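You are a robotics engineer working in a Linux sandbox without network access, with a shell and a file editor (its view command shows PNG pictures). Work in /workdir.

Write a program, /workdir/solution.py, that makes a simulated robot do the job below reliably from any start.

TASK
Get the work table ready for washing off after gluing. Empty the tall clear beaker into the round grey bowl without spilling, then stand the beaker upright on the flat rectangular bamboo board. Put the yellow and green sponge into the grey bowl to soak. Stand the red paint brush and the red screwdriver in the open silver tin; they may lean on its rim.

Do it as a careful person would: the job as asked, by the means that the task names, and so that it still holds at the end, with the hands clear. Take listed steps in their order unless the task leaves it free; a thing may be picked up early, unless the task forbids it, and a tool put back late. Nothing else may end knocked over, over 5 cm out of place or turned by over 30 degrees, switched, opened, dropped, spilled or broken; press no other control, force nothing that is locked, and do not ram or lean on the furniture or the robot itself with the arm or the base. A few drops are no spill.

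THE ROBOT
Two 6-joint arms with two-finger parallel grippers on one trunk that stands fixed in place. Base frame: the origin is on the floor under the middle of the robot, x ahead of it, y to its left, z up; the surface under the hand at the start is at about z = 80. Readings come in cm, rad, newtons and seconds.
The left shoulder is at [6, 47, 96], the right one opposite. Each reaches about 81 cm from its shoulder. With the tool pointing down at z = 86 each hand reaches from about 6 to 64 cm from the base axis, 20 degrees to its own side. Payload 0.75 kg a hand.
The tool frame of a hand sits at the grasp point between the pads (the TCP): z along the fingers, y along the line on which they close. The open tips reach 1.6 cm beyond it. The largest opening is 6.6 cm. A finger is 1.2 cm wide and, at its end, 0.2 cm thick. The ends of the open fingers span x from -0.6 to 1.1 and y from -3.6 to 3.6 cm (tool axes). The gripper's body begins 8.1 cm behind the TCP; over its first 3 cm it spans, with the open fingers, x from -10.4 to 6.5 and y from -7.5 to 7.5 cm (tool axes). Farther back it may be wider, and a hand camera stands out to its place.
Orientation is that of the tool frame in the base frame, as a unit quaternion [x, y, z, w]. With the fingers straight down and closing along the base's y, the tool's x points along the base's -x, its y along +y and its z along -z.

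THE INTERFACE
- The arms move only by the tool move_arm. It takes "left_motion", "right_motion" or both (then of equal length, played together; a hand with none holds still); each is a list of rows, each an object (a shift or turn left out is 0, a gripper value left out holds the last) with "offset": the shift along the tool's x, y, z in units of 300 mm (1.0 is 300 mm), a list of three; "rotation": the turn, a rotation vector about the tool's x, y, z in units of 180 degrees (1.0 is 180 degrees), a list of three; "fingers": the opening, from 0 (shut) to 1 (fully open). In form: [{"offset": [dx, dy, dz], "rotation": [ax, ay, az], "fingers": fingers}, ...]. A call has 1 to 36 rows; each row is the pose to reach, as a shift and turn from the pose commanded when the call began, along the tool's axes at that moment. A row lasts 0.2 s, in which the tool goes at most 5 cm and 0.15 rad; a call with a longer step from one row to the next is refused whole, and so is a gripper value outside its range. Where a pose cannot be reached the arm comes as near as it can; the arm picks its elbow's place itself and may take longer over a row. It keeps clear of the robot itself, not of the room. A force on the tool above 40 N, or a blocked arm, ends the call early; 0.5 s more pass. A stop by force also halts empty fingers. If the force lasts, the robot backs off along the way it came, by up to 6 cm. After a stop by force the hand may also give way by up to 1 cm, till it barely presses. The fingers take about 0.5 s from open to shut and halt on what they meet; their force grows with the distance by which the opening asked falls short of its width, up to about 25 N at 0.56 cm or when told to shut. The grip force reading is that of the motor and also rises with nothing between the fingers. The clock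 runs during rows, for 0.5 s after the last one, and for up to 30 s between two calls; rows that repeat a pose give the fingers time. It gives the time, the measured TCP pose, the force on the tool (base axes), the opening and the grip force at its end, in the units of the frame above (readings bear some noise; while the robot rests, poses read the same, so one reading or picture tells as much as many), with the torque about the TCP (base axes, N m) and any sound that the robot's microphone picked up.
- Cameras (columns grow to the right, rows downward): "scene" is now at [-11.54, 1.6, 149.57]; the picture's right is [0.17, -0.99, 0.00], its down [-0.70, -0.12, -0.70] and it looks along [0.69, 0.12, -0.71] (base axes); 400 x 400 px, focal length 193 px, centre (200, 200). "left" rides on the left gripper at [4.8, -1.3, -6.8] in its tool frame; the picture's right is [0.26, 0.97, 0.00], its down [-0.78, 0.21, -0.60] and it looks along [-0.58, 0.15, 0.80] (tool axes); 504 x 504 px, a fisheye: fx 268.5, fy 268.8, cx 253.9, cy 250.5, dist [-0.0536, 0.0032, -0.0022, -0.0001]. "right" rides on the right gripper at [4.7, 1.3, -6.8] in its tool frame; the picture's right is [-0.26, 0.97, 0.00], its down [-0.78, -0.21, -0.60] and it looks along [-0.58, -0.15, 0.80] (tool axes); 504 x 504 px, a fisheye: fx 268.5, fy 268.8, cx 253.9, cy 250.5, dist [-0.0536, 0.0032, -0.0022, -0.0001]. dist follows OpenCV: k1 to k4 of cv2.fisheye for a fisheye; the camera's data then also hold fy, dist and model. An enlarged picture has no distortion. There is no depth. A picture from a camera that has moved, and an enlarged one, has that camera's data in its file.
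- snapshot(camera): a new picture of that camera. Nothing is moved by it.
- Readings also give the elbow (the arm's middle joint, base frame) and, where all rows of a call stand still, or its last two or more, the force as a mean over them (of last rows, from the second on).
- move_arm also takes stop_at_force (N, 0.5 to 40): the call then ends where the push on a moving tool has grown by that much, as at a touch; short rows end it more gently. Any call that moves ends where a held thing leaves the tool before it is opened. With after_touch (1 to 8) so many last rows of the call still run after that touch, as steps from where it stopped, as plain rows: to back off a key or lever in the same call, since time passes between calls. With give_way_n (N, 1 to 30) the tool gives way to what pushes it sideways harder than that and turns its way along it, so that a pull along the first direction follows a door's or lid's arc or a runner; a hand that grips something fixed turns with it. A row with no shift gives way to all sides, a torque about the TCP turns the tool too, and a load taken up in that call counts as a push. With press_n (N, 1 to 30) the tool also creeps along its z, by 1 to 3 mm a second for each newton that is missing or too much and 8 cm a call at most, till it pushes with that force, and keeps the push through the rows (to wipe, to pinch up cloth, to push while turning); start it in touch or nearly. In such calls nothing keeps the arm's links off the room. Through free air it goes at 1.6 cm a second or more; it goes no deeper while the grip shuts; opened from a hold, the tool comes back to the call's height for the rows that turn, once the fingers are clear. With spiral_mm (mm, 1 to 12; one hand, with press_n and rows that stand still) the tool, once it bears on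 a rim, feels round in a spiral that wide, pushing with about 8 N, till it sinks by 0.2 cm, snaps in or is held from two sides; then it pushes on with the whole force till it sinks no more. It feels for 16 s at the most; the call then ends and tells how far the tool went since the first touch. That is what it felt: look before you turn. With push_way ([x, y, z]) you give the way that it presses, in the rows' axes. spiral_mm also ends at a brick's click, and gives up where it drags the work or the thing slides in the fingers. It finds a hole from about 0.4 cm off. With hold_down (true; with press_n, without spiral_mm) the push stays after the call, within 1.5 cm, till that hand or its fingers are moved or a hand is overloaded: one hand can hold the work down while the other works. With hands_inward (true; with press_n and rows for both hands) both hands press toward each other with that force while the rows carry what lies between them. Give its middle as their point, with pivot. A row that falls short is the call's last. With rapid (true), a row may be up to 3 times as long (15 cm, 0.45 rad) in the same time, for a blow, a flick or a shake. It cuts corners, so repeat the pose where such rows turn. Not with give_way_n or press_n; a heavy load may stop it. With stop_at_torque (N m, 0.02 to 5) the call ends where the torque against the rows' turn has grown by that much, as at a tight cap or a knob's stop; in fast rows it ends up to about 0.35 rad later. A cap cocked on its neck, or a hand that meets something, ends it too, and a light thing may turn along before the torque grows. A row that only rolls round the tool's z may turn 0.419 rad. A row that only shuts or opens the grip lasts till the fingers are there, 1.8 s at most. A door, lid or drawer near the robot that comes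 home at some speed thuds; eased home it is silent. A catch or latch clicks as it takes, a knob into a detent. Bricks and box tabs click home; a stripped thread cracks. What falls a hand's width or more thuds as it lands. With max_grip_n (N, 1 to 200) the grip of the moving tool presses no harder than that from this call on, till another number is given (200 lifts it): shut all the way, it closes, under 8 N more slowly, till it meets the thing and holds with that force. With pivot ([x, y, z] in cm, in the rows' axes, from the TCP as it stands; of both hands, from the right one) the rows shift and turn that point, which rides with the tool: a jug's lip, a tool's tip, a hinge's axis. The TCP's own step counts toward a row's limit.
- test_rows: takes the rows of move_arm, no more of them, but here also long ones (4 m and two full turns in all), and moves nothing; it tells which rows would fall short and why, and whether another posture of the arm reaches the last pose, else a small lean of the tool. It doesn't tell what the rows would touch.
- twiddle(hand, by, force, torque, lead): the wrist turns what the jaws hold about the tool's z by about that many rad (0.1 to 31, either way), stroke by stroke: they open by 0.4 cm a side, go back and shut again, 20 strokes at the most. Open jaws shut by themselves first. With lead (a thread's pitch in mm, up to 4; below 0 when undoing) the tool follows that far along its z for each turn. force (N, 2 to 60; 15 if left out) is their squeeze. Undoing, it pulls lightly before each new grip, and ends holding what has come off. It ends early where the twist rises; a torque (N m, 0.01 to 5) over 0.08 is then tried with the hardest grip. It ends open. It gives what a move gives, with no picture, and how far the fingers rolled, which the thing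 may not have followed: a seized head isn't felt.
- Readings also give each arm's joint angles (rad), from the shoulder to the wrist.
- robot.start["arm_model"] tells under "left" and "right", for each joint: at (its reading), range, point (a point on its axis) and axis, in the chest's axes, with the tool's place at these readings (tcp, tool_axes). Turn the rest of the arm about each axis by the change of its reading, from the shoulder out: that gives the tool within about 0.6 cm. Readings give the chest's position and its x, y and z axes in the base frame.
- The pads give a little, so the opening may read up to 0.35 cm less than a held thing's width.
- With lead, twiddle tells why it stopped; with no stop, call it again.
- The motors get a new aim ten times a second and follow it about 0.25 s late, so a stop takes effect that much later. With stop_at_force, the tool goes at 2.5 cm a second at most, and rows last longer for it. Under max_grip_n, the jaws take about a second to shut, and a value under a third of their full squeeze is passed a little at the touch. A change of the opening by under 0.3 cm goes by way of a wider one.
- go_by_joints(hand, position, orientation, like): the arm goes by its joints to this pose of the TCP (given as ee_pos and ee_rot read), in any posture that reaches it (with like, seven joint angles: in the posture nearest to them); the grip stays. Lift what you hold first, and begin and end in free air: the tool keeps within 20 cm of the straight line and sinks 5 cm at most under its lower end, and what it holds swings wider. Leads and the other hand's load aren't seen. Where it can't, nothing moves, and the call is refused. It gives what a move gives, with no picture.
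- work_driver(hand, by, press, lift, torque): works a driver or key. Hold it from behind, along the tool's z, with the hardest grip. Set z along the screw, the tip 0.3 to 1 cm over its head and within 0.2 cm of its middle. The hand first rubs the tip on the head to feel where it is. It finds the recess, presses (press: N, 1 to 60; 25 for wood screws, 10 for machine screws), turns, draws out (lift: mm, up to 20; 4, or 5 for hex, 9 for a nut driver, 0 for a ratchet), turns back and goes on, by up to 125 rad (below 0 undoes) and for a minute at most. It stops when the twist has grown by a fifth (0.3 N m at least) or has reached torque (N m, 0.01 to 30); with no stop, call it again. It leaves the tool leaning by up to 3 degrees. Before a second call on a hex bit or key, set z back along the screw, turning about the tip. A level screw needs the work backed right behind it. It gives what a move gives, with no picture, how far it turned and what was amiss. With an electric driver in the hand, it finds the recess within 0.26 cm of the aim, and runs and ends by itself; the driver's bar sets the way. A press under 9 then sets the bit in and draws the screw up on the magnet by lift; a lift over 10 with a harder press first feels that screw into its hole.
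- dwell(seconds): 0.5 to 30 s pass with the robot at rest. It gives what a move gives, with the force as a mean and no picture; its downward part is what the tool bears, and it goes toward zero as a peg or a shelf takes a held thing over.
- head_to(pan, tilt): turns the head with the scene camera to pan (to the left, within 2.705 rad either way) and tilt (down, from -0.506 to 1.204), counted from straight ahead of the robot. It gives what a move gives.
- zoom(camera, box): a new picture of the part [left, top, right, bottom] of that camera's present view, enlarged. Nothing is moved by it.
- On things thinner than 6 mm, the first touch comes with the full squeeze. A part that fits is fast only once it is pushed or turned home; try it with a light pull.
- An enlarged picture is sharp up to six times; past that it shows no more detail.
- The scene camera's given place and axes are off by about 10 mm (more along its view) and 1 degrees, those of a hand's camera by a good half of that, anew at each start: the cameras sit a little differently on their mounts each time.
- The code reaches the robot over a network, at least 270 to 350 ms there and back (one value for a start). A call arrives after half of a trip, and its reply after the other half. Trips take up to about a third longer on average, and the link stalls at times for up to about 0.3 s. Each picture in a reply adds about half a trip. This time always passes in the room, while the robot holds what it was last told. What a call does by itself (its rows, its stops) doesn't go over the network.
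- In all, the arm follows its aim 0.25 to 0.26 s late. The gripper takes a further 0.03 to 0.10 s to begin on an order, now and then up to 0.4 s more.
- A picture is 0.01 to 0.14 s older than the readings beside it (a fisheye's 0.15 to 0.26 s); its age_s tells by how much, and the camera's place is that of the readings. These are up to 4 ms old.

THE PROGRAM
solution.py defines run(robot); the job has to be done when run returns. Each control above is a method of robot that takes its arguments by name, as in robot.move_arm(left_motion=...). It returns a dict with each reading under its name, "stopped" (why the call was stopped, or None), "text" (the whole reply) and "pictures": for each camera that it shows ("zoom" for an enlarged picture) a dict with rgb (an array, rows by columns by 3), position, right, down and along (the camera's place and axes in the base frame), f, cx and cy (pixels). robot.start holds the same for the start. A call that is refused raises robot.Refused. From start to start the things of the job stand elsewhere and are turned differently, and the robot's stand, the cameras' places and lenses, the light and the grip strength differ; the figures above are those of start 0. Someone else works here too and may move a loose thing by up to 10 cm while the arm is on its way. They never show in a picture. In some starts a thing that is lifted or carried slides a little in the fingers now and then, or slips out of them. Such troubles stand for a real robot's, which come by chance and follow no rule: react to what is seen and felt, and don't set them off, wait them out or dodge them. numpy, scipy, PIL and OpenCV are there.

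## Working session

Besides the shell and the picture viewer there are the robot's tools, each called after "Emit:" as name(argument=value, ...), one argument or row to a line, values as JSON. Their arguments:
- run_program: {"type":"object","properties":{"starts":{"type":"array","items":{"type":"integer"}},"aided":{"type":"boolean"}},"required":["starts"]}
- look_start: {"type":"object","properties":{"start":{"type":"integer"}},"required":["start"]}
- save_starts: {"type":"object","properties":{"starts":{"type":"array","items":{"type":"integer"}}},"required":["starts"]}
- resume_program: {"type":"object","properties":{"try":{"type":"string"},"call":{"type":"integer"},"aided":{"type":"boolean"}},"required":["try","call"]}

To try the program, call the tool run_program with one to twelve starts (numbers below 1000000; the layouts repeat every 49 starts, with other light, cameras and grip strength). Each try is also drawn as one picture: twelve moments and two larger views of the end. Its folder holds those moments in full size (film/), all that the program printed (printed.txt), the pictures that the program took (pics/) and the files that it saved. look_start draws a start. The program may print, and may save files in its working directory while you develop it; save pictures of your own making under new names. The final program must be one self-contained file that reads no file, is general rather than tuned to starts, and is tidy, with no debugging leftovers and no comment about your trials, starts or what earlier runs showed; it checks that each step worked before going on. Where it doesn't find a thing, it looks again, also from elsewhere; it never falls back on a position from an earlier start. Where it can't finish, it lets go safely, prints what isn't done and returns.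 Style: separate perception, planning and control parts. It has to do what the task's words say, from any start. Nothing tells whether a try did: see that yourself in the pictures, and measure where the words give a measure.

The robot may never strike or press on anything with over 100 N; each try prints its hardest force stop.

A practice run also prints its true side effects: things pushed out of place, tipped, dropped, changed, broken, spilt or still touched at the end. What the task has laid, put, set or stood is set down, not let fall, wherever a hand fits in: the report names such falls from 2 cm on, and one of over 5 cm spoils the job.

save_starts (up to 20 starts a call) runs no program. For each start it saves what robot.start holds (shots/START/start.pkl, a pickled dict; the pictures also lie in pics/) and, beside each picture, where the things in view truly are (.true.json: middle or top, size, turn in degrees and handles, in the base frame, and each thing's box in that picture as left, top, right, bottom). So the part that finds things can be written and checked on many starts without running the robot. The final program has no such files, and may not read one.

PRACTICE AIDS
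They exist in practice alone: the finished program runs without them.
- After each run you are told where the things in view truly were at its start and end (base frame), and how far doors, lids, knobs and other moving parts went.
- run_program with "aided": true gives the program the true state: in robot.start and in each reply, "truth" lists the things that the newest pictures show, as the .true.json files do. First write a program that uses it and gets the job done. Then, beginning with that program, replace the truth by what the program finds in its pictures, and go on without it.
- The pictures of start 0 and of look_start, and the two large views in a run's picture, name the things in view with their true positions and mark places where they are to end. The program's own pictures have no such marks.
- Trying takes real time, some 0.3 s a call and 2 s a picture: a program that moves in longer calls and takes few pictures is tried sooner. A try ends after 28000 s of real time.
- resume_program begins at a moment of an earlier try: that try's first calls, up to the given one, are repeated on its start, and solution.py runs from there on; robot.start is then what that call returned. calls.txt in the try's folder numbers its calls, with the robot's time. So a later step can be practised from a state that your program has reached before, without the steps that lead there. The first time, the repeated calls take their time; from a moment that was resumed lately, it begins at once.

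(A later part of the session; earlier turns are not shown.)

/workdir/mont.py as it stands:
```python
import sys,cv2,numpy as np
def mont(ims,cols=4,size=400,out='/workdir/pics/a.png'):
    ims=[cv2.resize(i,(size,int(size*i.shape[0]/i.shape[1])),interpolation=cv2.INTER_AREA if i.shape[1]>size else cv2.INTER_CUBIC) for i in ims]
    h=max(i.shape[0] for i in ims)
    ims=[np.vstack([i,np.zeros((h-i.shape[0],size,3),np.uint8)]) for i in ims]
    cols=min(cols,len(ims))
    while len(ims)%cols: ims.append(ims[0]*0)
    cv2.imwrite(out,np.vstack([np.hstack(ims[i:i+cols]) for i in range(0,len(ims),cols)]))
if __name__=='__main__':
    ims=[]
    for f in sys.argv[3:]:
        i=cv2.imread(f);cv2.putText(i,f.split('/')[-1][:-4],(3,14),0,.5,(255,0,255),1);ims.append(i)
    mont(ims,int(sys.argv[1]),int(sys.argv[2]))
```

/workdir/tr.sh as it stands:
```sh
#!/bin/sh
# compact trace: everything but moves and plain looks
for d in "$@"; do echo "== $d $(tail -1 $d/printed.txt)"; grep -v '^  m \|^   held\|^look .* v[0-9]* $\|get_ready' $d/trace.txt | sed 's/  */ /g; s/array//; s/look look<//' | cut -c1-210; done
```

```bash
cd /workdir && for s in 0 38; do awk '/PICK sponge/{p=1} p{print} /TROUBLE/{if(p) exit}' runs/013_start$s/trace.txt | sed 's/  */ /g' | cut -c1-220; done; ls runs/013*12*
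```

```text
PICK sponge left cost 1.0 lean [-0. -0.]
 m l 89.2 move<travel<pick_up [40.3 19.6 93.3] err [-0.05 0.05 -0.14] F [-11. 9. -0.] w 6.6 0.1 q [0.01 1.25 0.94] 
look look<unmoved<pick_up v11 
 m l 92.5 move<pick_up<take [40.3 19.6 86.1] err [-0.24 -0.03 -0.07] F [ 3. -1. 5.] w 6.6 0.0 q [0.01 1.05 0.93] 
look look<unmoved<pick_up v12 
near ['v13'] sponge match 0.97 seen 0.87 [39.9 19.4 82.1] tilt 6 
 m l 95.1 move<shift<straddle [40.4 19.4 86. ] err [ 0.06 -0.17 -0.02] F [-8. 8. 1.] w 6.6 0.1 q [0. 1.05 0.93] 
near ['v14'] sponge match 0.97 seen 0.86 [39.9 19.5 81.9] tilt 8 
 m l 97.2 move<shift<straddle [40.3 19.5 85.8] err [-0.18 -0.2 -0.16] F [ 4. -2. 5.] w 6.6 0.1 q [0. 1.05 0.94] 
near ['v15'] sponge match 0.98 seen 0.87 [39.9 19.3 82. ] tilt 3 
 m l 100.2 move<shift<pick_up [40.3 19.5 82.3] err [-0.18 0.08 0.04] F [ 2. -1. 9.] w 6.6 0.0 q [0. 0.95 0.93] 
 m l 104.9 grip<pick_up<take [40.3 19.5 82.3] err [-0.3 0.2 -0.49] F [-2. 2. 6.] w 3.16 0.0 q [0. 0.95 0.93] 
 m l 106.2 grip<pick_up<take [40.3 19.5 82.3] err [-0.3 0.17 -0.49] F [-4. 5. 4.] w 2.9 1.1 q [0. 0.95 0.93] 
 m l 108.6 move<shift<pick_up [40.3 19.5 86.1] err [ 0.12 -0.18 0.11] F [ 0. 1. -9.] w 2.9 1.0 q [0. 1.05 0.93] 
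 m l 110.6 move<pick_up<take [40.3 19.6 93.3] err [-0.04 -0.03 0.25] F [ 0. 0. -8.] w 2.9 1.2 q [0. 1.25 0.93] 
 m l 114.5 move<travel<bring [55.2 29.9 93.9] err [ 0.04 -0.05 0.01] F [-22. 7. -4.] w 2.9 1.3 q [0. 1.46 0. ] 
look look<unmoved<bring v16 
 held sponge [55.05 29.92 93.21] ([55.5, 29.7, 95.4], None, None, None)
 m l 118.0 move<shift<let_go [55.2 29.9 87.9] err [-0.06 0.1 -0.27] F [ 2. -1. 6.] w 2.9 0.6 q [ 0. 1.29 -0. ] 
TROUBLE the sponge is no longer between the fingers
PICK sponge left cost 6.4 lean [-36. 0.]
 m l 92.1 move<travel<pick_up [51.2 -0.5 93.6] err [-0.01 -0. 0.22] F [-25. 22. -2.] w 6.6 0.1 q [ 0.51 1.19 -0.97] 
look look<unmoved<pick_up v11 
 m l 95.4 move<pick_up<take [51.8 -0.9 86.4] err [-0.15 -0.14 0.08] F [ 5. -4. 5.] w 6.6 0.1 q [ 0.55 1.04 -1.07] 
look look<unmoved<pick_up v12 
near ['v13'] sponge match 0.94 seen 0.71 [51.8 -2.7 81.6] tilt 3 
 m l 98.3 move<shift<straddle [51.9 -0.9 85.6] err [-0.19 -0.15 0.07] F [-0. 1. 5.] w 6.6 0.0 q [ 0.55 1.03 -1.07] 
near ['v14'] sponge match 0.91 seen 0.82 [51.7 -2.7 81.6] tilt 1 
 m l 100.4 move<shift<straddle [51.9 -0.9 85.2] err [-0.14 -0.1 0.07] F [ 5. -4. 6.] w 6.6 0.0 q [ 0.55 1.02 -1.08] 
near ['v15'] sponge match 0.92 seen 0.86 [51.8 -2.7 81.5] tilt 3 
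 m l 103.2 move<shift<pick_up [51.9 -0.9 82.6] err [-0.12 -0.17 0.27] F [ 5. -3. 7.] w 6.6 0.1 q [ 0.57 0.98 -1.11] 
 m l 106.4 grip<pick_up<take [51.9 -0.9 82.6] err [-0.22 -0.19 -0.02] F [-10. 6. 4.] w 4.8 4.9 q [ 0.58 0.98 -1.11] 
 m l 107.6 grip<pick_up<take [51.9 -0.9 82.6] err [-0.24 -0.23 -0. ] F [-4. 4. 6.] w 4.56 5.2 q [ 0.58 0.98 -1.11] 
 m l 110.4 move<shift<pick_up [51.9 -0.9 86.4] err [ 0.01 -0.24 0.92] F [-1. 0. -7.] w 3.97 6.0 q [ 0.54 1.06 -1.05] 
 m l 112.6 move<pick_up<take [51.2 -0.5 93.6] err [-0.1 -0.17 0.56] F [ 8. -7. -6.] w 3.97 5.7 q [ 0.5 1.19 -0.97] 
 m l 117.6 move<travel<bring [53.9 20.6 95.8] err [0.05 0.06 0.11] F [ 21. -12. 2.] w 3.97 5.9 q [-0. 1.02 0. ] 
look look<unmoved<bring v16 
 held sponge [55.04 20.06 94.5 ] ([54.6, 20.4, 93.4], None, None, None)
 m l 121.4 move<shift<let_go [53.9 20.6 89.8] err [ 0.02 0.16 -0.09] F [ 2. -2. 5.] w 3.97 5.3 q [0. 0.85 0. ] 
 m l 123.4 move<shift<let_go [53.9 20.6 86.3] err [ 0.04 0.16 -0.08] F [ 4. -2. 6.] w 3.97 5.5 q [0. 0.76 0. ] 
 m l 124.7 move<shift<touch_down [53.9 20.6 86. ] err [ 0.02 0.2 -0.14] F [ 3. -3. 6.] w 3.97 5.6 q [0. 0.75 0. ] 
 m l 125.9 move<shift<touch_down [53.9 20.6 85.7] err [ 0.03 0.2 -0.21] F [-1. 1. 6.] w 3.97 5.4 q [0. 0.74 0. ] 
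 m l 127.1 move<shift<touch_down [53.9 20.6 85.4] err [ 0.09 0.15 -0.08] F [ 3. -2. 7.] w 3.97 5.1 q [0. 0.74 0. ] 
 m l 128.3 move<shift<touch_down [53.9 20.6 85.1] err [ 0.11 0.18 -0.03] F [ 3. -2. 6.] w 3.97 5.5 q [0. 0.73 0. ] 
 m l 129.5 move<shift<touch_down [53.9 20.6 84.8] err [ 0.1 0.17 -0. ] F [ 3. -2. 6.] w 3.97 5.3 q [0. 0.72 0. ] 
touch False 84.81 80.62
 m l 130.7 open<let_go<soak_sponge [53.9 20.6 84.8] err [-0. 0.24 -0.26] F [-8. 4. 4.] w 4.93 3.5 q [0. 0.73 0. ] 
 m l 132.3 open<let_go<soak_sponge [53.9 20.6 84.8] err [-0.03 0.22 -0.3 ] F [-1. 0. 5.] w 6.6 0.0 q [ 0. 0.73 -0. ] 
 m l 135.1 move<soak_sponge [53.9 20.6 95.8] err [0.12 0.09 0.35] F [-1. 0. -8.] w 6.6 0.0 q [ 0. 1.03 -0. ] 
look look<confirm<soak_sponge v17 
share_of_bowl 0.09
 m l 139.8 move<travel<step_aside [ 24. 36. 114.] err [ 0.09 -0.01 -0.08] F [10. -6. 9.] w 6.6 0.1 q [-0. 1.85 0. ] 
look look<confirm<soak_sponge v18 
share_of_bowl 0.09
TROUBLE the sponge is not seen at the bowl
fix.npy
pics
printed.txt
solution.py
trace.txt
v01_look.jpg
v02_look.jpg
v03_look.jpg
v04_look.jpg
v05_look.jpg
v06_look.jpg
v07_look.jpg
v08_look.jpg
v09_look.jpg
v10_look.jpg
v11_look.jpg
v12_look.jpg
v13_near.jpg
v14_near.jpg
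v15_near.jpg
v16_look.jpg
v17_look.jpg
v18_look.jpg
v19_look.jpg
v20_look.jpg
v21_look.jpg
v22_near.jpg
v23_near.jpg
v24_near.jpg
v25_look.jpg
v26_look.jpg
v27_look.jpg
v28_look.jpg
v29_look.jpg
v30_held.jpg
v31_held.jpg
v32_look.jpg
v33_look.jpg
v34_tin.jpg
v35_tin.jpg
```

```bash
cd /workdir && ./tr.sh runs/013_start12; tail -22 runs/013_start12/trace.txt | sed 's/  */ /g' | cut -c1-200; cat runs/013_start12/printed.txt;  grep -h "grip<" runs/013_start12/trace.txt | sed 's/  */ /g'; python3 mont.py 4 400 runs/013_start0/v15_near.jpg runs/013_start0/v16_look.jpg runs/013_start38/v15_near.jpg runs/013_start38/v16_look.jpg runs/013_start38/v17_look.jpg runs/013_start38/v18_look.jpg runs/013_start12/v25_look.jpg runs/013_start12/v26_look.jpg runs/013_start12/v30_held.jpg runs/013_start12/v31_held.jpg runs/013_start12/v34_tin.jpg runs/013_start12/v35_tin.jpg
```

```text
== runs/013_start12 Trouble: the fingers shut without the sponge between them.
PICK beaker left cost 0.0 lean [ 0. -0.]
touch True 93.25 82.85
paling_by 0.53
PICK sponge left cost 1.0 lean [-0. -0.]
near ['v13'] sponge match 0.97 seen 0.96 [40.5 10.8 81.9] tilt 11 
near ['v14'] sponge match 0.96 seen 0.98 [40.5 10.7 82. ] tilt 2 
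near ['v15'] sponge match 0.96 seen 0.97 [40.4 10.8 81.9] tilt 12 
TROUBLE the fingers shut without the sponge between them
survey<recover v16 [('sponge', [39.9, 10.3, 83.0], -170)]
PICK sponge left cost 0.1 lean [-0. -0.]
near ['v22'] sponge match 0.96 seen 0.99 [40.1 10.9 83.3] tilt 87 
near ['v23'] sponge match 0.96 seen 1.00 [40.1 10.9 83.1] tilt 88 
near ['v24'] sponge match 0.96 seen 1.00 [40.1 10.9 83.1] tilt 88 
touch False 85.64 80.52
share_of_bowl 0.42
PICK paint brush left cost 2.3 lean [6. 0.]
touch True 81.55 None
held ['v30', 'v31'] paint brush match 0.68 seen 0.79 [ 56.9 -12.2 100.8] tilt 11 ('tip shift', ([-0.57, -1.19, 0.68])) err mid [ 0. -0.1 -0.1] tip [ 0.1 -0.2 -0.1]
touch True 93.2 80.45
tin ['v34', 'v35'] paint brush match 0.77 seen 0.55 [ 57.7 -11.3 87.1] tilt 33 err mid [ 0.1 -0.2 -0.3] tip [-0.4 -0.4 -0.4]
 m r 215.6 move<travel<stand_tool [ 47.6 -32. 120.4] err [0.15 0.01 0.08] F [-15. -2. -11.] w 6.59 0.1 q [ 0.52 1.71 -0.02] 
held ['v30', 'v31'] paint brush match 0.68 seen 0.79 [ 56.9 -12.2 100.8] tilt 11 ('tip shift', array([-0.57, -1.19, 0.68])) err mid [ 0. -0.1 -0.1] tip [ 0.1 -0.2 -0.1]
 m l 219.1 move<travel<bring [ 57.9 -10.6 105. ] err [0.08 0.18 0.1 ] F [-24. 24. -3.] w 1.98 31.3 q [ 0.02 0.01 -0.08] 
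look look<unmoved<bring v32 
 held paint brush [ 58.34 -11.77 100.5 ] ([58.5, -11.5, 100.8], -41.0, 96, [92.5, 109.1])
 m l 221.2 move<shift<let_go [ 57.8 -10.9 103.8] err [ 0.23 0.24 -0.17] F [ 6. -5. 7.] w 1.98 31.0 q [ 0.03 -0.01 -0.09] 
 m l 222.5 move<shift<let_go [ 57.8 -10.9 102.9] err [ 0.23 0.22 -0.12] F [ 6. -3. 6.] w 1.98 31.3 q [ 0.1 -0.03 -0.16] 
 m l 224.2 move<shift<let_go [ 57.8 -10.9 100.5] err [ 0.04 0.12 -0.12] F [ 4. -7. 6.] w 1.98 30.6 q [-0.01 -0.1 -0.04] 
 m l 226.1 move<shift<let_go [ 57.8 -10.9 97.5] err [ 0.06 0.1 -0.36] F [-0. 0. 4.] w 1.98 30.6 q [-0.01 -0.16 -0.04] 
 m l 227.9 move<shift<let_go [ 57.8 -10.9 95. ] err [ 0.1 0.09 -0.32] F [-2. 1. 5.] w 1.98 30.3 q [-0.01 -0.2 -0.04] 
 m l 229.2 move<shift<touch_down [ 57.8 -10.9 94.7] err [ 0.1 0.11 -0.04] F [ 6. -5. 5.] w 1.98 30.5 q [-0.01 -0.21 -0.04] 
 m l 230.4 move<shift<touch_down [ 57.8 -10.9 94.4] err [ 0.09 0.1 -0.35] F [-3. 3. 6.] w 1.98 30.8 q [-0.01 -0.22 -0.04] 
 m l 231.7 move<shift<touch_down [ 57.8 -10.9 94.1] err [ 0.08 0.12 -0.09] F [ 6. -5. 5.] w 1.98 31.2 q [-0. -0.22 -0.05] 
 m l 233.0 move<shift<touch_down [ 57.8 -10.9 93.8] err [ 0.04 0.13 -0.61] F [-13. 16. 5.] w 1.98 30.7 q [-0.01 -0.23 -0.05] 
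 m l 234.3 move<shift<touch_down [ 57.8 -10.9 93.5] err [ 0.04 0.14 -0.26] F [0. 2. 4.] w 1.98 30.6 q [-0. -0.24 -0.05] 
touch True 93.2 80.45
 m l 236.1 open<let_go<stand_tool [ 57.8 -10.9 93.5] err [ 0.04 0.13 -0.28] F [-3. 4. 1.] w 2.78 0.0 q [-0. -0.24 -0.05] 
 m l 238.2 open<let_go<stand_tool [ 57.8 -10.9 93.5] err [ 0.05 0.13 -0.26] F [-4. 4. 0.] w 4.38 0.0 q [-0. -0.24 -0.05] 
 m l 241.2 move<shift<stand_tool [54.7 -7.4 95.3] err [0.08 0.14 0.66] F [ 16. -19. -6.] w 4.38 0.0 q [ 0. -0.4 -0.06] 
 m l 243.6 move<shift<stand_tool [ 54.7 -7.4 105.3] err [-0.09 0.12 0.94] F [-1. 2. -9.] w 4.38 0.1 q [ 0.02 -0.17 -0.07] 
look look<confirm<stand_tool v33 
tin ['v34', 'v35'] paint brush match 0.77 seen 0.55 [ 57.7 -11.3 87.1] tilt 33 err mid [ 0.1 -0.2 -0.3] tip [-0.4 -0.4 -0.4]
Trouble: the fingers shut without the sponge between them.
 m l 21.9 grip<pick_up<take [44.5 19.1 90.3] err [-0.15 -0.07 -0.22] F [-0. 1. 5.] w 0.32 33.2 q [-0. 1.24 -1.48] 
 m l 23.1 grip<pick_up<take [44.5 19.1 90.3] err [-0.15 -0.06 -0.21] F [-0. 2. 5.] w 0.32 32.7 q [-0. 1.24 -1.48] 
 m l 107.0 grip<pick_up<take [40.3 10.7 82.3] err [-0.28 0.12 -0.43] F [-3. 4. 3.] w 2.94 1.2 q [0. 1.09 1.03] 
 m l 108.2 grip<pick_up<take [40.3 10.7 82.3] err [-0.28 0.12 -0.45] F [-4. 3. 2.] w 2.91 0.9 q [0. 1.09 1.03] 
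 m l 142.3 grip<pick_up<take [40. 10.9 85.1] err [-0.07 0.12 -0.49] F [-1. 1. 3.] w 2.75 3.3 q [0. 1.15 0.99] 
 m l 143.6 grip<pick_up<take [40. 10.9 85.1] err [-0.07 0.11 -0.5 ] F [-5. 6. 2.] w 2.91 1.7 q [0. 1.15 0.99] 
 m l 192.8 grip<pick_up<take [45.3 1.5 81.2] err [-0.53 -0.45 0.4 ] F [ 0. -2. 12.] w 2.02 32.1 q [0.06 1.3 2.64] 
 m l 194.0 grip<pick_up<take [45.3 1.5 81.2] err [-0.52 -0.45 0.4 ] F [ 0. -1. 12.] w 2.02 32.2 q [0.06 1.3 2.64] 
```

View /workdir/pics/a.png

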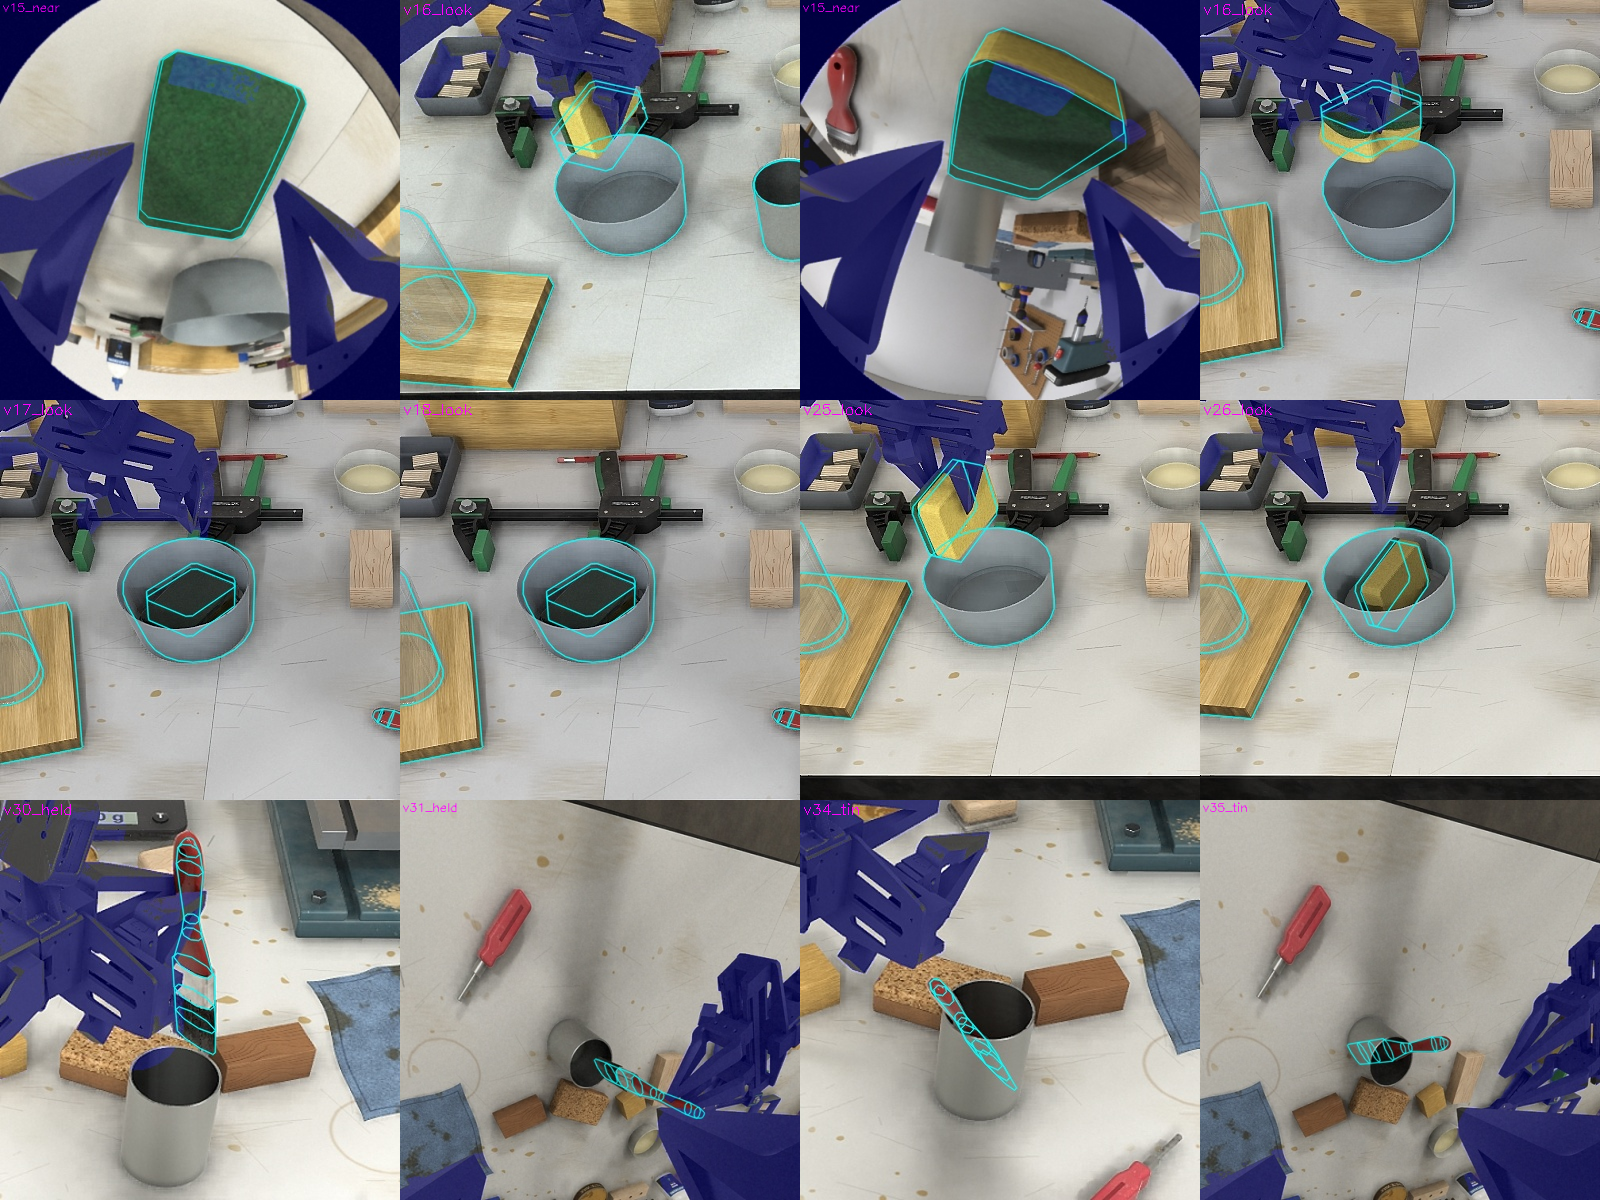

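```bash
cd /workdir && grep -n "" runs/013_start0/calls.txt | sed -n 52,72p | cut -c1-200; cat > dev/exp_sponge.py <<'EOF'
import numpy as np, cv2
def run(robot):
    def tr(r):
        t=[t for t in r.get('truth') or [] if t['name']=='sponge']
        return t and {k:v for k,v in t[0].items() if k not in('name','box')}
    ims=[]
    for w in (6.6,6.1,5.7,5.3,4.9,4.5,4.1,3.7):
        r=robot.move_arm(left_motion=[{"fingers":w/6.6}]*3)
        p=robot.snapshot(camera='left')
        ims.append(p['pictures']['left']['rgb'][...,::-1])
        print(w,r['clock'],r['left_ee_pos'],r['left_grip_width'],r['left_grasp_force'],tr(p))
    cv2.imwrite('seq.jpg',cv2.resize(np.vstack([np.hstack(ims[:4]),np.hstack(ims[4:])]),None,fx=.8,fy=.8))
EOF
cp dev/exp_sponge.py solution.py
```

```text
52:52 100.2 s move_arm
53:53 104.9 s move_arm
54:54 106.2 s move_arm
55:55 108.6 s move_arm
56:56 110.6 s move_arm
57:57 114.5 s move_arm
58:58 114.8 s zoom
59:59 118.0 s move_arm
60:60 119.4 s move_arm
61:61 121.2 s move_arm
62:62 123.9 s move_arm
63:63 128.0 s move_arm
64:64 128.3 s zoom
65:65 128.8 s zoom
66:66 129.2 s zoom
67:67 129.7 s zoom
68:68 130.7 s zoom
69:69 131.2 s zoom
70:70 131.7 s zoom
71:71 132.2 s zoom
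72:72 133.3 s zoom
```

Emit:
resume_program(
  try="013_start0",
  call=52,
  aided=true,
)

```text
start 0: the program ran to its end; ended at 116 s after 16 calls; force stops 0; side effects: sponge is still touched; picture: runs/014_start0/film.png
truly, at the start (base frame, cm): tall plastic beaker middle [40.8, 30.7, 86.0], turned -91.0 degrees; grey water bowl middle [55.0, 30.0, 83.0], turned -90.0 degrees; bamboo panel middle [38.3, 47.9, 80.9], turned -96.0 degrees; sponge middle [40.1, 19.5, 81.6]; paint brush middle [45.4, -6.9, 80.6], turned 2.0 degrees; brush tin middle [51.3, 10.6, 84.2], turned 75.0 degrees; red screwdriver middle [50.1, -29.6, 81.1], turned -86.0 degrees
truly, at the end (base frame, cm): tall plastic beaker middle [38.5, 47.8, 87.9], turned -64.0 degrees; grey water bowl middle [55.0, 30.0, 83.0], turned -90.0 degrees; bamboo panel middle [38.3, 47.9, 80.9], turned -96.0 degrees; sponge middle [40.2, 19.9, 83.3]; paint brush middle [45.4, -6.9, 80.6], turned 2.0 degrees; brush tin middle [51.3, 10.6, 84.2], turned 75.0 degrees; red screwdriver middle [50.1, -29.6, 81.1], turned -86.0 degrees; maple glue block middle [62.0, 10.0, 81.6], turned 0.0 degrees; bamboo glue block middle [66.0, 2.5, 81.6], turned -62.0 degrees; green trigger clamp release button middle [73.7, 23.1, 81.4], slid to -0.0 (shut 0.0, open 0.5); green trigger clamp jaw middle [73.2, 29.3, 81.4], slid to 12.0 (shut 0.0, open 15.0); green trigger clamp middle [68.5, 34.0, 81.7], turned -90.0 degrees; sanding block middle [64.5, -10.0, 81.5], turned -114.0 degrees; green trigger clamp trigger middle [78.4, 25.1, 81.3], turned to -0.0 degrees (shut 0.0, open 22.0); glue dish middle [78.0, 10.0, 81.7], turned -90.0 degrees
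truly, parts that move: long trigger clamp release button slides from 0 (shut) to 5 (open) mm: -0 at the start, -0 to -0 on the way, -0 at the end; long trigger clamp trigger turns from 0 (shut) to 22 (open) degrees: -0 at the start, -0 to -0 on the way, -0 at the end; green trigger clamp jaw slides from 0 (shut) to 150 (open) mm: 120 at the start, 120 to 120 on the way, 120 at the end; green trigger clamp trigger turns from 0 (shut) to 22 (open) degrees: -0 at the start, -0 to -0 on the way, -0 at the end; front parallel clamp handle turns from -2880 (shut) to 2880 (open) degrees: 0 at the start, 0 to 0 on the way, 0 at the end; long trigger clamp jaw slides from 0 (shut) to 610 (open) mm: 444.8 at the start, 444.8 to 444.8 on the way, 444.8 at the end; front parallel clamp release button slides from 0 (shut) to 5 (open) mm: -0 at the start, -0 to -0 on the way, -0 at the end; front parallel clamp jaw slides from 0 (shut) to 600 (open) mm: 444.9 at the start, 444.9 to 444.9 on the way, 444.9 at the end
6.6 101.6 [40.13, 19.58, 82.11] 6.6 0.0 {'centre': [39.9, 20.9, 83.3], 'corners': [[44.7, 20.3, 81.3], [44.1, 23.3, 85.2], [35.0, 21.4, 85.1], [35.7, 18.4, 81.4]], 'top_z': 86.5}
6.1 103.5 [40.04, 19.64, 81.88] 6.1 0.1 {'centre': [39.9, 20.9, 83.3], 'corners': [[44.7, 20.3, 81.3], [44.1, 23.3, 85.2], [35.0, 21.4, 85.1], [35.7, 18.4, 81.4]], 'top_z': 86.5}
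5.7 105.4 [40.04, 19.63, 81.88] 5.69 0.2 {'centre': [39.9, 20.8, 83.3], 'corners': [[44.8, 20.3, 81.3], [44.1, 23.3, 85.2], [35.0, 21.4, 85.1], [35.7, 18.4, 81.4]], 'top_z': 86.5}
5.3 107.3 [40.04, 19.62, 81.87] 5.29 0.0 {'centre': [40.0, 20.6, 83.3], 'corners': [[44.8, 20.2, 81.3], [44.2, 23.2, 85.2], [35.1, 21.0, 85.1], [35.8, 18.1, 81.4]], 'top_z': 86.5}
4.9 109.3 [40.04, 19.61, 81.86] 4.88 0.0 {'centre': [40.0, 20.4, 83.3], 'corners': [[44.9, 20.1, 81.3], [44.2, 23.1, 85.2], [35.1, 20.7, 85.1], [35.9, 17.8, 81.4]], 'top_z': 86.5}
4.5 111.3 [40.04, 19.6, 81.85] 4.48 0.1 {'centre': [40.1, 20.2, 83.3], 'corners': [[45.0, 20.0, 81.3], [44.2, 22.9, 85.2], [35.2, 20.5, 85.1], [36.0, 17.6, 81.4]], 'top_z': 86.5}
4.1 113.2 [40.02, 19.59, 81.86] 4.08 0.1 {'centre': [40.1, 20.0, 83.3], 'corners': [[45.0, 19.9, 81.3], [44.2, 22.8, 85.2], [35.2, 20.2, 85.1], [36.1, 17.3, 81.4]], 'top_z': 86.5}
3.7 115.1 [40.03, 19.58, 81.85] 3.67 0.1 {'centre': [40.2, 19.9, 83.3], 'corners': [[45.1, 19.7, 81.3], [44.3, 22.6, 85.2], [35.3, 20.0, 85.1], [36.2, 17.1, 81.4]], 'top_z': 86.5}
```

```bash
cd /workdir && python3 mont.py 3 504 runs/013_start0/v13_near.jpg runs/013_start0/v15_near.jpg runs/014_start0/pics/*002*left.png runs/013_start12/v13_near.jpg runs/013_start12/v15_near.jpg runs/013_start38/v15_near.jpg; ls runs/014_start0/pics | head -3; ls runs/013_start0/pics | grep left
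```

```text
070_left.json
070_left.png
072_left.json
000_left.json
000_left.png
056_left.json
056_left.png
059_left.json
059_left.png
062_left.json
062_left.png
064_left.json
064_left.png[ WARN:0@0.009] global loadsave.cpp:275 findDecoder imread_('runs/014_start0/pics/*002*left.png'): can't open/read file: check file path/integrity
Traceback (most recent call last):
  File "/workdir/mont.py", line 13, in <module>
    mont(ims,int(sys.argv[1]),int(sys.argv[2]))
    ~~~~^^^^^^^^^^^^^^^^^^^^^^^^^^^^^^^^^^^^^^^
  File "/workdir/mont.py", line 3, in mont
    ims=[cv2.resize(i,(size,int(size*i.shape[0]/i.shape[1])),interpolation=cv2.INTER_AREA if i.shape[1]>size else cv2.INTER_CUBIC) for i in ims]
                                     ^^^^^^^
AttributeError: 'NoneType' object has no attribute 'shape'
```

View /workdir/pics/a.png

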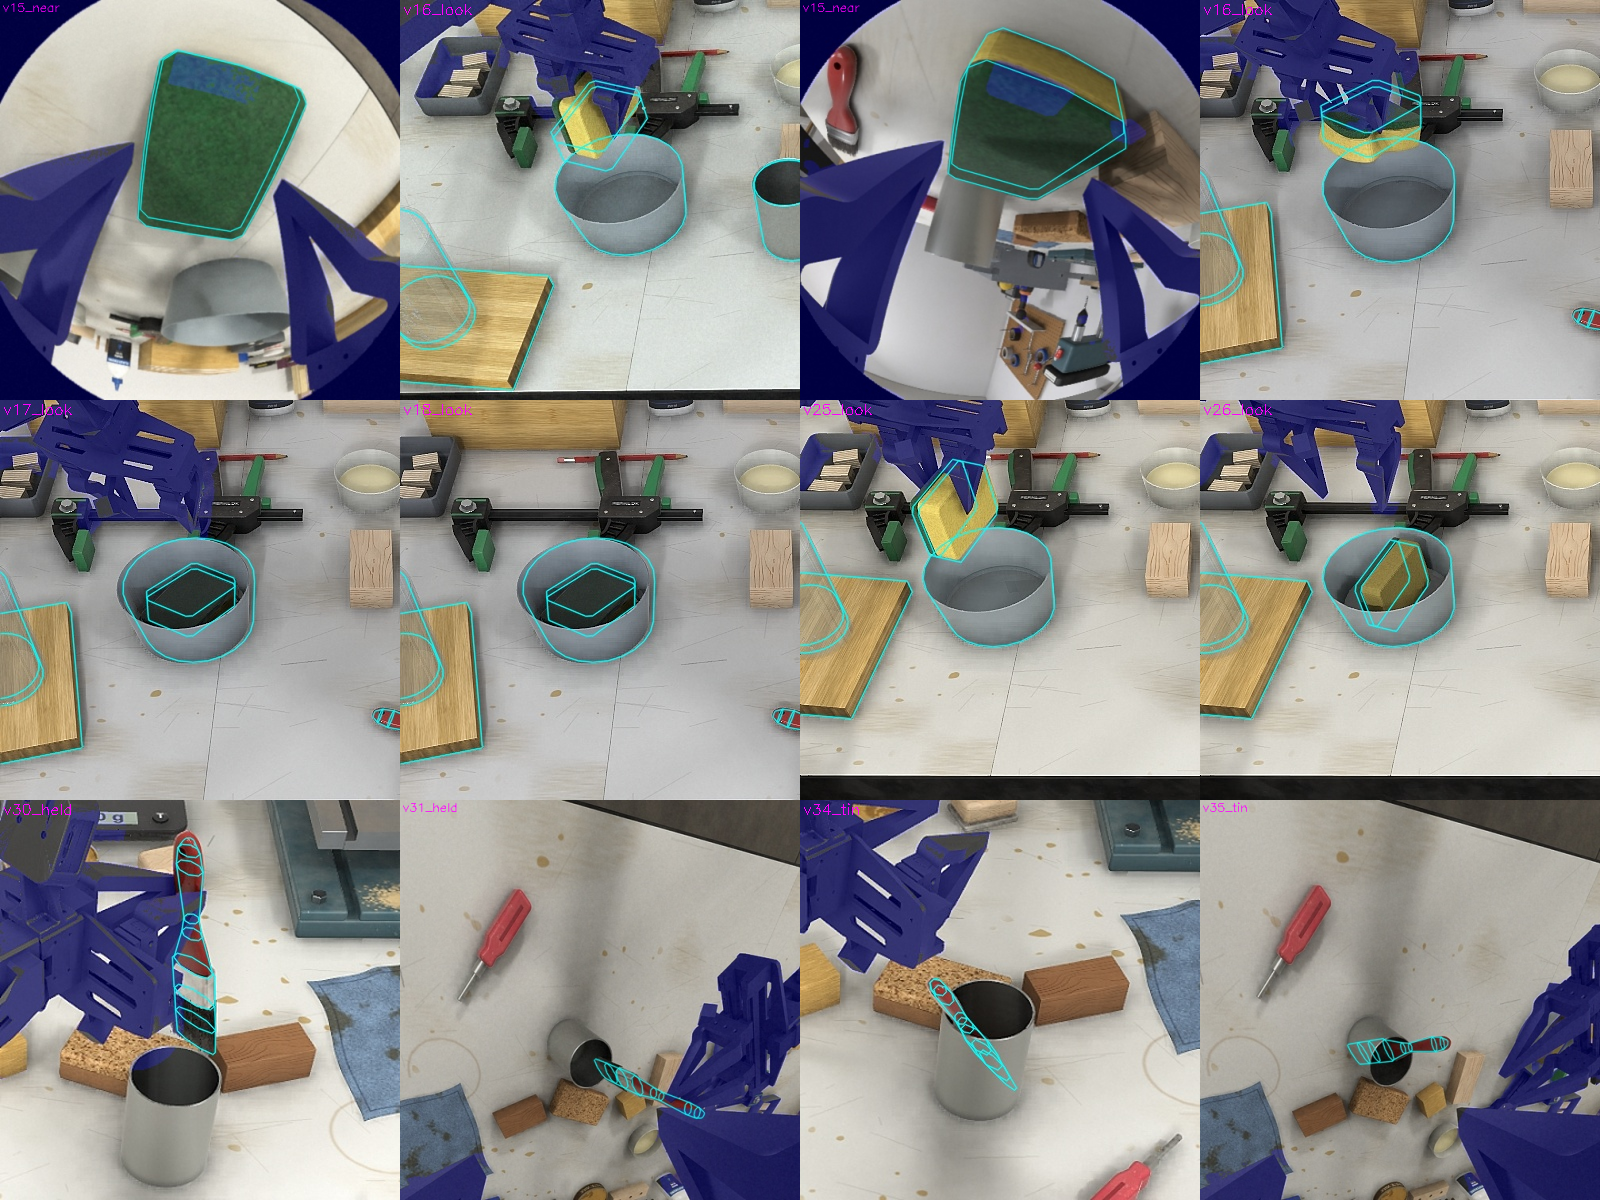

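```bash
cd /workdir && python3 mont.py 3 504 runs/013_start0/pics/059_left.png runs/013_start0/pics/064_left.png runs/014_start0/pics/070_left.png runs/013_start12/v13_near.jpg runs/013_start12/v15_near.jpg runs/013_start0/v15_near.jpg; cat dev/lib.py; ls runs/013_start0/pics | sed -n 1,200p | grep -c true; cat runs/013_start0/pics/064_left.json
```

```text
import sys,glob;sys.path[:0]=['/workdir','/workdir/dev']
import pickle,json,time,os
from mont import mont
_s=''.join(open(f).read() for f in sorted(glob.glob('/workdir/src/*.py')))
open('/tmp/sol_all.py','w').write(_s);sys.path.insert(0,'/tmp');sys.dont_write_bytecode=True
from sol_all import *
TN={BEAKER:'tall plastic beaker',BOWL:'grey water bowl',BOARD:'bamboo panel',SPONGE:'sponge',BRUSH:'paint brush',TIN:'brush tin',DRIVER:'red screwdriver'}
def tyaw(t):
    if 'corners' in t:
        C=np.array(t['corners'])[:,:2];return bearing(max([C[1]-C[0],C[2]-C[1]],key=np.linalg.norm))
    return (t.get('yaw') or 0)*DEG
def true_things(T): return {n:Thing.lying(n,T[k]['centre'],tyaw(T[k]) if MODELS[n].period else 0) for n,k in TN.items()}
def overlay(im,cam,thing,col=(255,0,255)):
    for c,p in thing.model.parts:
        cv2.polylines(im,[cv2.convexHull(np.round(np.clip(cam.project(thing.place(p)),-4000,4000)*16).astype(np.int32))],True,col,1,cv2.LINE_AA,4)
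def pic(f):
    p=json.load(open(f[:-4]+'.json'));p['rgb']=cv2.imread(f)[...,::-1].copy();return p
0
{"position": [35.89, 16.86, 92.32], "right": [-0.4942, 0.8693, 0.0042], "down": [0.7014, 0.3958, 0.5927], "along": [0.5136, 0.2958, -0.8054], "f": 268.5, "cx": 253.9, "cy": 250.5, "fy": 268.8, "dist": [-0.0536, 0.0032, -0.0022, -0.0001], "model": "fisheye", "age_s": 0.247}
```

View /workdir/pics/a.png

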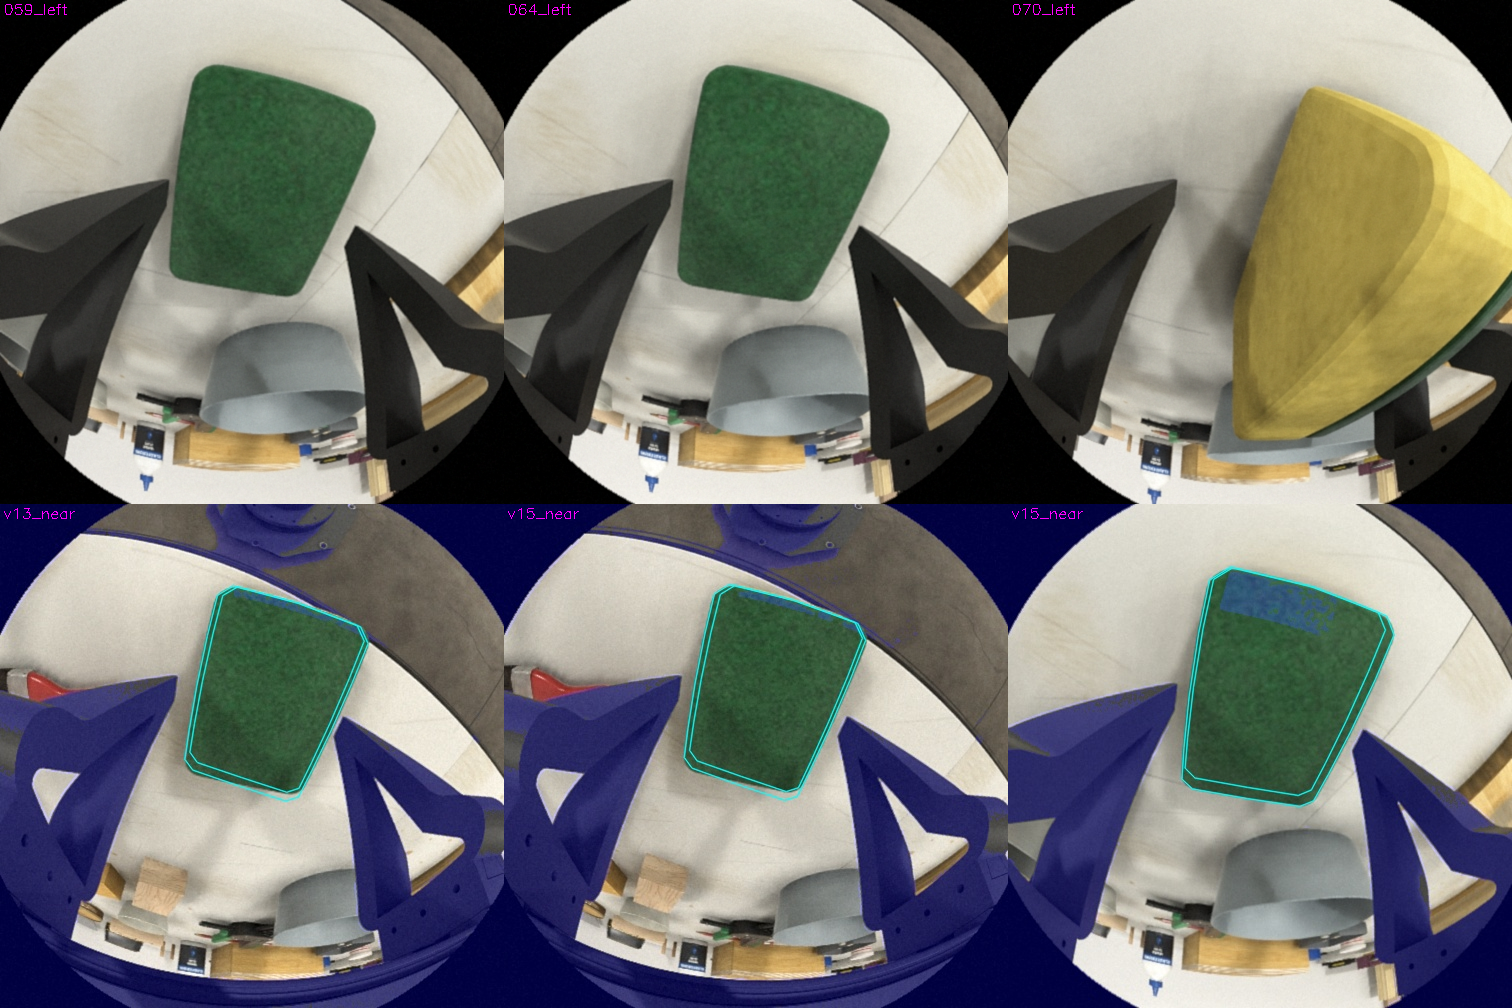

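```bash
cd /workdir && sed -n 48,52p runs/013_start0/calls.txt; cat > dev/exp_sponge.py <<'EOF'
import numpy as np, cv2
def run(robot):
    def tr(r):
        t=[t for t in r.get('truth') or [] if t['name']=='sponge']
        return t and {k:v for k,v in t[0].items() if k not in('name','box')}
    ims=[]
    for i in range(12):
        r=robot.move_arm(left_motion=[{"offset":[0,0,0.3/30]}])
        p=robot.snapshot(camera='left')
        ims.append(p['pictures']['left']['rgb'][30:380,100:450,::-1])
        print(r['left_ee_pos'],tr(p))
    cv2.imwrite('seq.jpg',np.vstack([np.hstack(ims[i:i+4]) for i in (0,4,8)]))
EOF
cp dev/exp_sponge.py solution.py
```

```text
48 95.1 s move_arm
49 95.5 s snapshot
50 97.2 s move_arm
51 97.5 s snapshot
52 100.2 s move_arm
```

Emit:
resume_program(
  try="013_start0",
  call=51,
  aided=true,
)

```text
start 0: the program ran to its end; ended at 116 s after 24 calls; force stops 0; side effects: none; picture: runs/015_start0/film.png
truly, at the start (base frame, cm): tall plastic beaker middle [40.8, 30.7, 86.0], turned -91.0 degrees; grey water bowl middle [55.0, 30.0, 83.0], turned -90.0 degrees; bamboo panel middle [38.3, 47.9, 80.9], turned -96.0 degrees; sponge middle [40.1, 19.5, 81.6]; paint brush middle [45.4, -6.9, 80.6], turned 2.0 degrees; brush tin middle [51.3, 10.6, 84.2], turned 75.0 degrees; red screwdriver middle [50.1, -29.6, 81.1], turned -86.0 degrees
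truly, at the end (base frame, cm): tall plastic beaker middle [38.5, 47.8, 87.9], turned -64.0 degrees; grey water bowl middle [55.0, 30.0, 83.0], turned -90.0 degrees; bamboo panel middle [38.3, 47.9, 80.9], turned -96.0 degrees; sponge middle [39.9, 20.0, 82.5]; paint brush middle [45.4, -6.9, 80.6], turned 2.0 degrees; brush tin middle [51.3, 10.6, 84.2], turned 75.0 degrees; red screwdriver middle [50.1, -29.6, 81.1], turned -86.0 degrees; maple glue block middle [62.0, 10.0, 81.6], turned 0.0 degrees; bamboo glue block middle [66.0, 2.5, 81.6], turned -62.0 degrees; green trigger clamp release button middle [73.7, 23.1, 81.4], slid to -0.0 (shut 0.0, open 0.5); green trigger clamp jaw middle [73.2, 29.3, 81.4], slid to 12.0 (shut 0.0, open 15.0); green trigger clamp middle [68.5, 34.0, 81.7], turned -90.0 degrees; sanding block middle [64.5, -10.0, 81.5], turned -114.0 degrees; green trigger clamp trigger middle [78.4, 25.1, 81.3], turned to -0.0 degrees (shut 0.0, open 22.0); glue dish middle [78.0, 10.0, 81.7], turned -90.0 degrees
truly, parts that move: long trigger clamp release button slides from 0 (shut) to 5 (open) mm: -0 at the start, -0 to -0 on the way, -0 at the end; long trigger clamp trigger turns from 0 (shut) to 22 (open) degrees: -0 at the start, -0 to -0 on the way, -0 at the end; green trigger clamp jaw slides from 0 (shut) to 150 (open) mm: 120 at the start, 120 to 120 on the way, 120 at the end; green trigger clamp trigger turns from 0 (shut) to 22 (open) degrees: -0 at the start, -0 to -0 on the way, -0 at the end; front parallel clamp handle turns from -2880 (shut) to 2880 (open) degrees: 0 at the start, 0 to 0 on the way, 0 at the end; long trigger clamp jaw slides from 0 (shut) to 610 (open) mm: 444.8 at the start, 444.8 to 444.8 on the way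, 444.8 at the end; front parallel clamp release button slides from 0 (shut) to 5 (open) mm: -0 at the start, -0 to -0 on the way, -0 at the end; front parallel clamp jaw slides from 0 (shut) to 600 (open) mm: 444.9 at the start, 444.9 to 444.9 on the way, 444.9 at the end
[40.15, 19.33, 85.48] {'centre': [40.1, 19.5, 81.6], 'corners': [[45.2, 17.6, 82.9], [43.7, 23.5, 81.7], [35.0, 21.4, 80.3], [36.5, 15.5, 81.7]], 'top_z': 83.2}
[40.11, 19.35, 85.27] {'centre': [40.1, 19.5, 81.6], 'corners': [[45.2, 17.6, 82.9], [43.7, 23.5, 81.7], [35.0, 21.4, 80.3], [36.5, 15.5, 81.7]], 'top_z': 83.2}
[40.17, 19.33, 84.94] {'centre': [40.1, 19.5, 81.6], 'corners': [[45.2, 17.6, 82.9], [43.7, 23.5, 81.7], [35.0, 21.4, 80.3], [36.5, 15.5, 81.7]], 'top_z': 83.2}
[40.18, 19.34, 84.68] {'centre': [40.1, 19.5, 81.6], 'corners': [[45.2, 17.6, 80.3], [43.8, 23.5, 81.7], [35.0, 21.4, 80.3], [36.4, 15.5, 80.3]], 'top_z': 83.2}
[40.21, 19.34, 84.42] {'centre': [40.1, 19.5, 81.6], 'corners': [[45.2, 17.6, 80.3], [43.7, 23.5, 82.9], [35.0, 21.4, 81.9], [36.4, 15.5, 80.4]], 'top_z': 83.2}
[40.22, 19.35, 84.15] {'centre': [40.1, 19.5, 81.6], 'corners': [[45.2, 17.6, 80.4], [43.7, 23.5, 82.9], [35.1, 21.4, 82.9], [36.4, 15.5, 80.4]], 'top_z': 83.3}
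[40.21, 19.35, 83.86] {'centre': [40.1, 19.5, 81.7], 'corners': [[45.2, 17.6, 80.5], [43.7, 23.6, 82.9], [35.1, 21.5, 82.9], [36.4, 15.5, 80.5]], 'top_z': 83.4}
[40.23, 19.33, 83.59] {'centre': [40.1, 19.6, 81.7], 'corners': [[45.2, 17.6, 80.6], [43.7, 23.6, 82.8], [35.1, 21.6, 82.9], [36.4, 15.5, 80.7]], 'top_z': 83.5}
[40.24, 19.37, 83.31] {'centre': [40.1, 19.6, 81.7], 'corners': [[45.2, 17.6, 80.8], [43.6, 23.7, 82.8], [35.1, 21.7, 82.8], [36.4, 15.5, 80.9]], 'top_z': 83.6}
[40.2, 19.41, 83.0] {'centre': [40.1, 19.7, 81.9], 'corners': [[45.2, 17.7, 81.2], [43.5, 23.8, 82.8], [35.1, 21.8, 82.8], [36.4, 15.6, 81.2]], 'top_z': 84.0}
[40.17, 19.46, 82.77] {'centre': [40.0, 19.8, 82.1], 'corners': [[45.2, 17.8, 81.7], [43.4, 24.0, 82.7], [35.1, 22.0, 82.7], [36.3, 15.7, 81.7]], 'top_z': 84.4}
[40.18, 19.51, 82.45] {'centre': [39.9, 20.0, 82.4], 'corners': [[45.0, 17.7, 82.7], [43.5, 24.1, 82.4], [35.1, 22.4, 82.4], [36.1, 15.9, 82.8]], 'top_z': 85.3}
```

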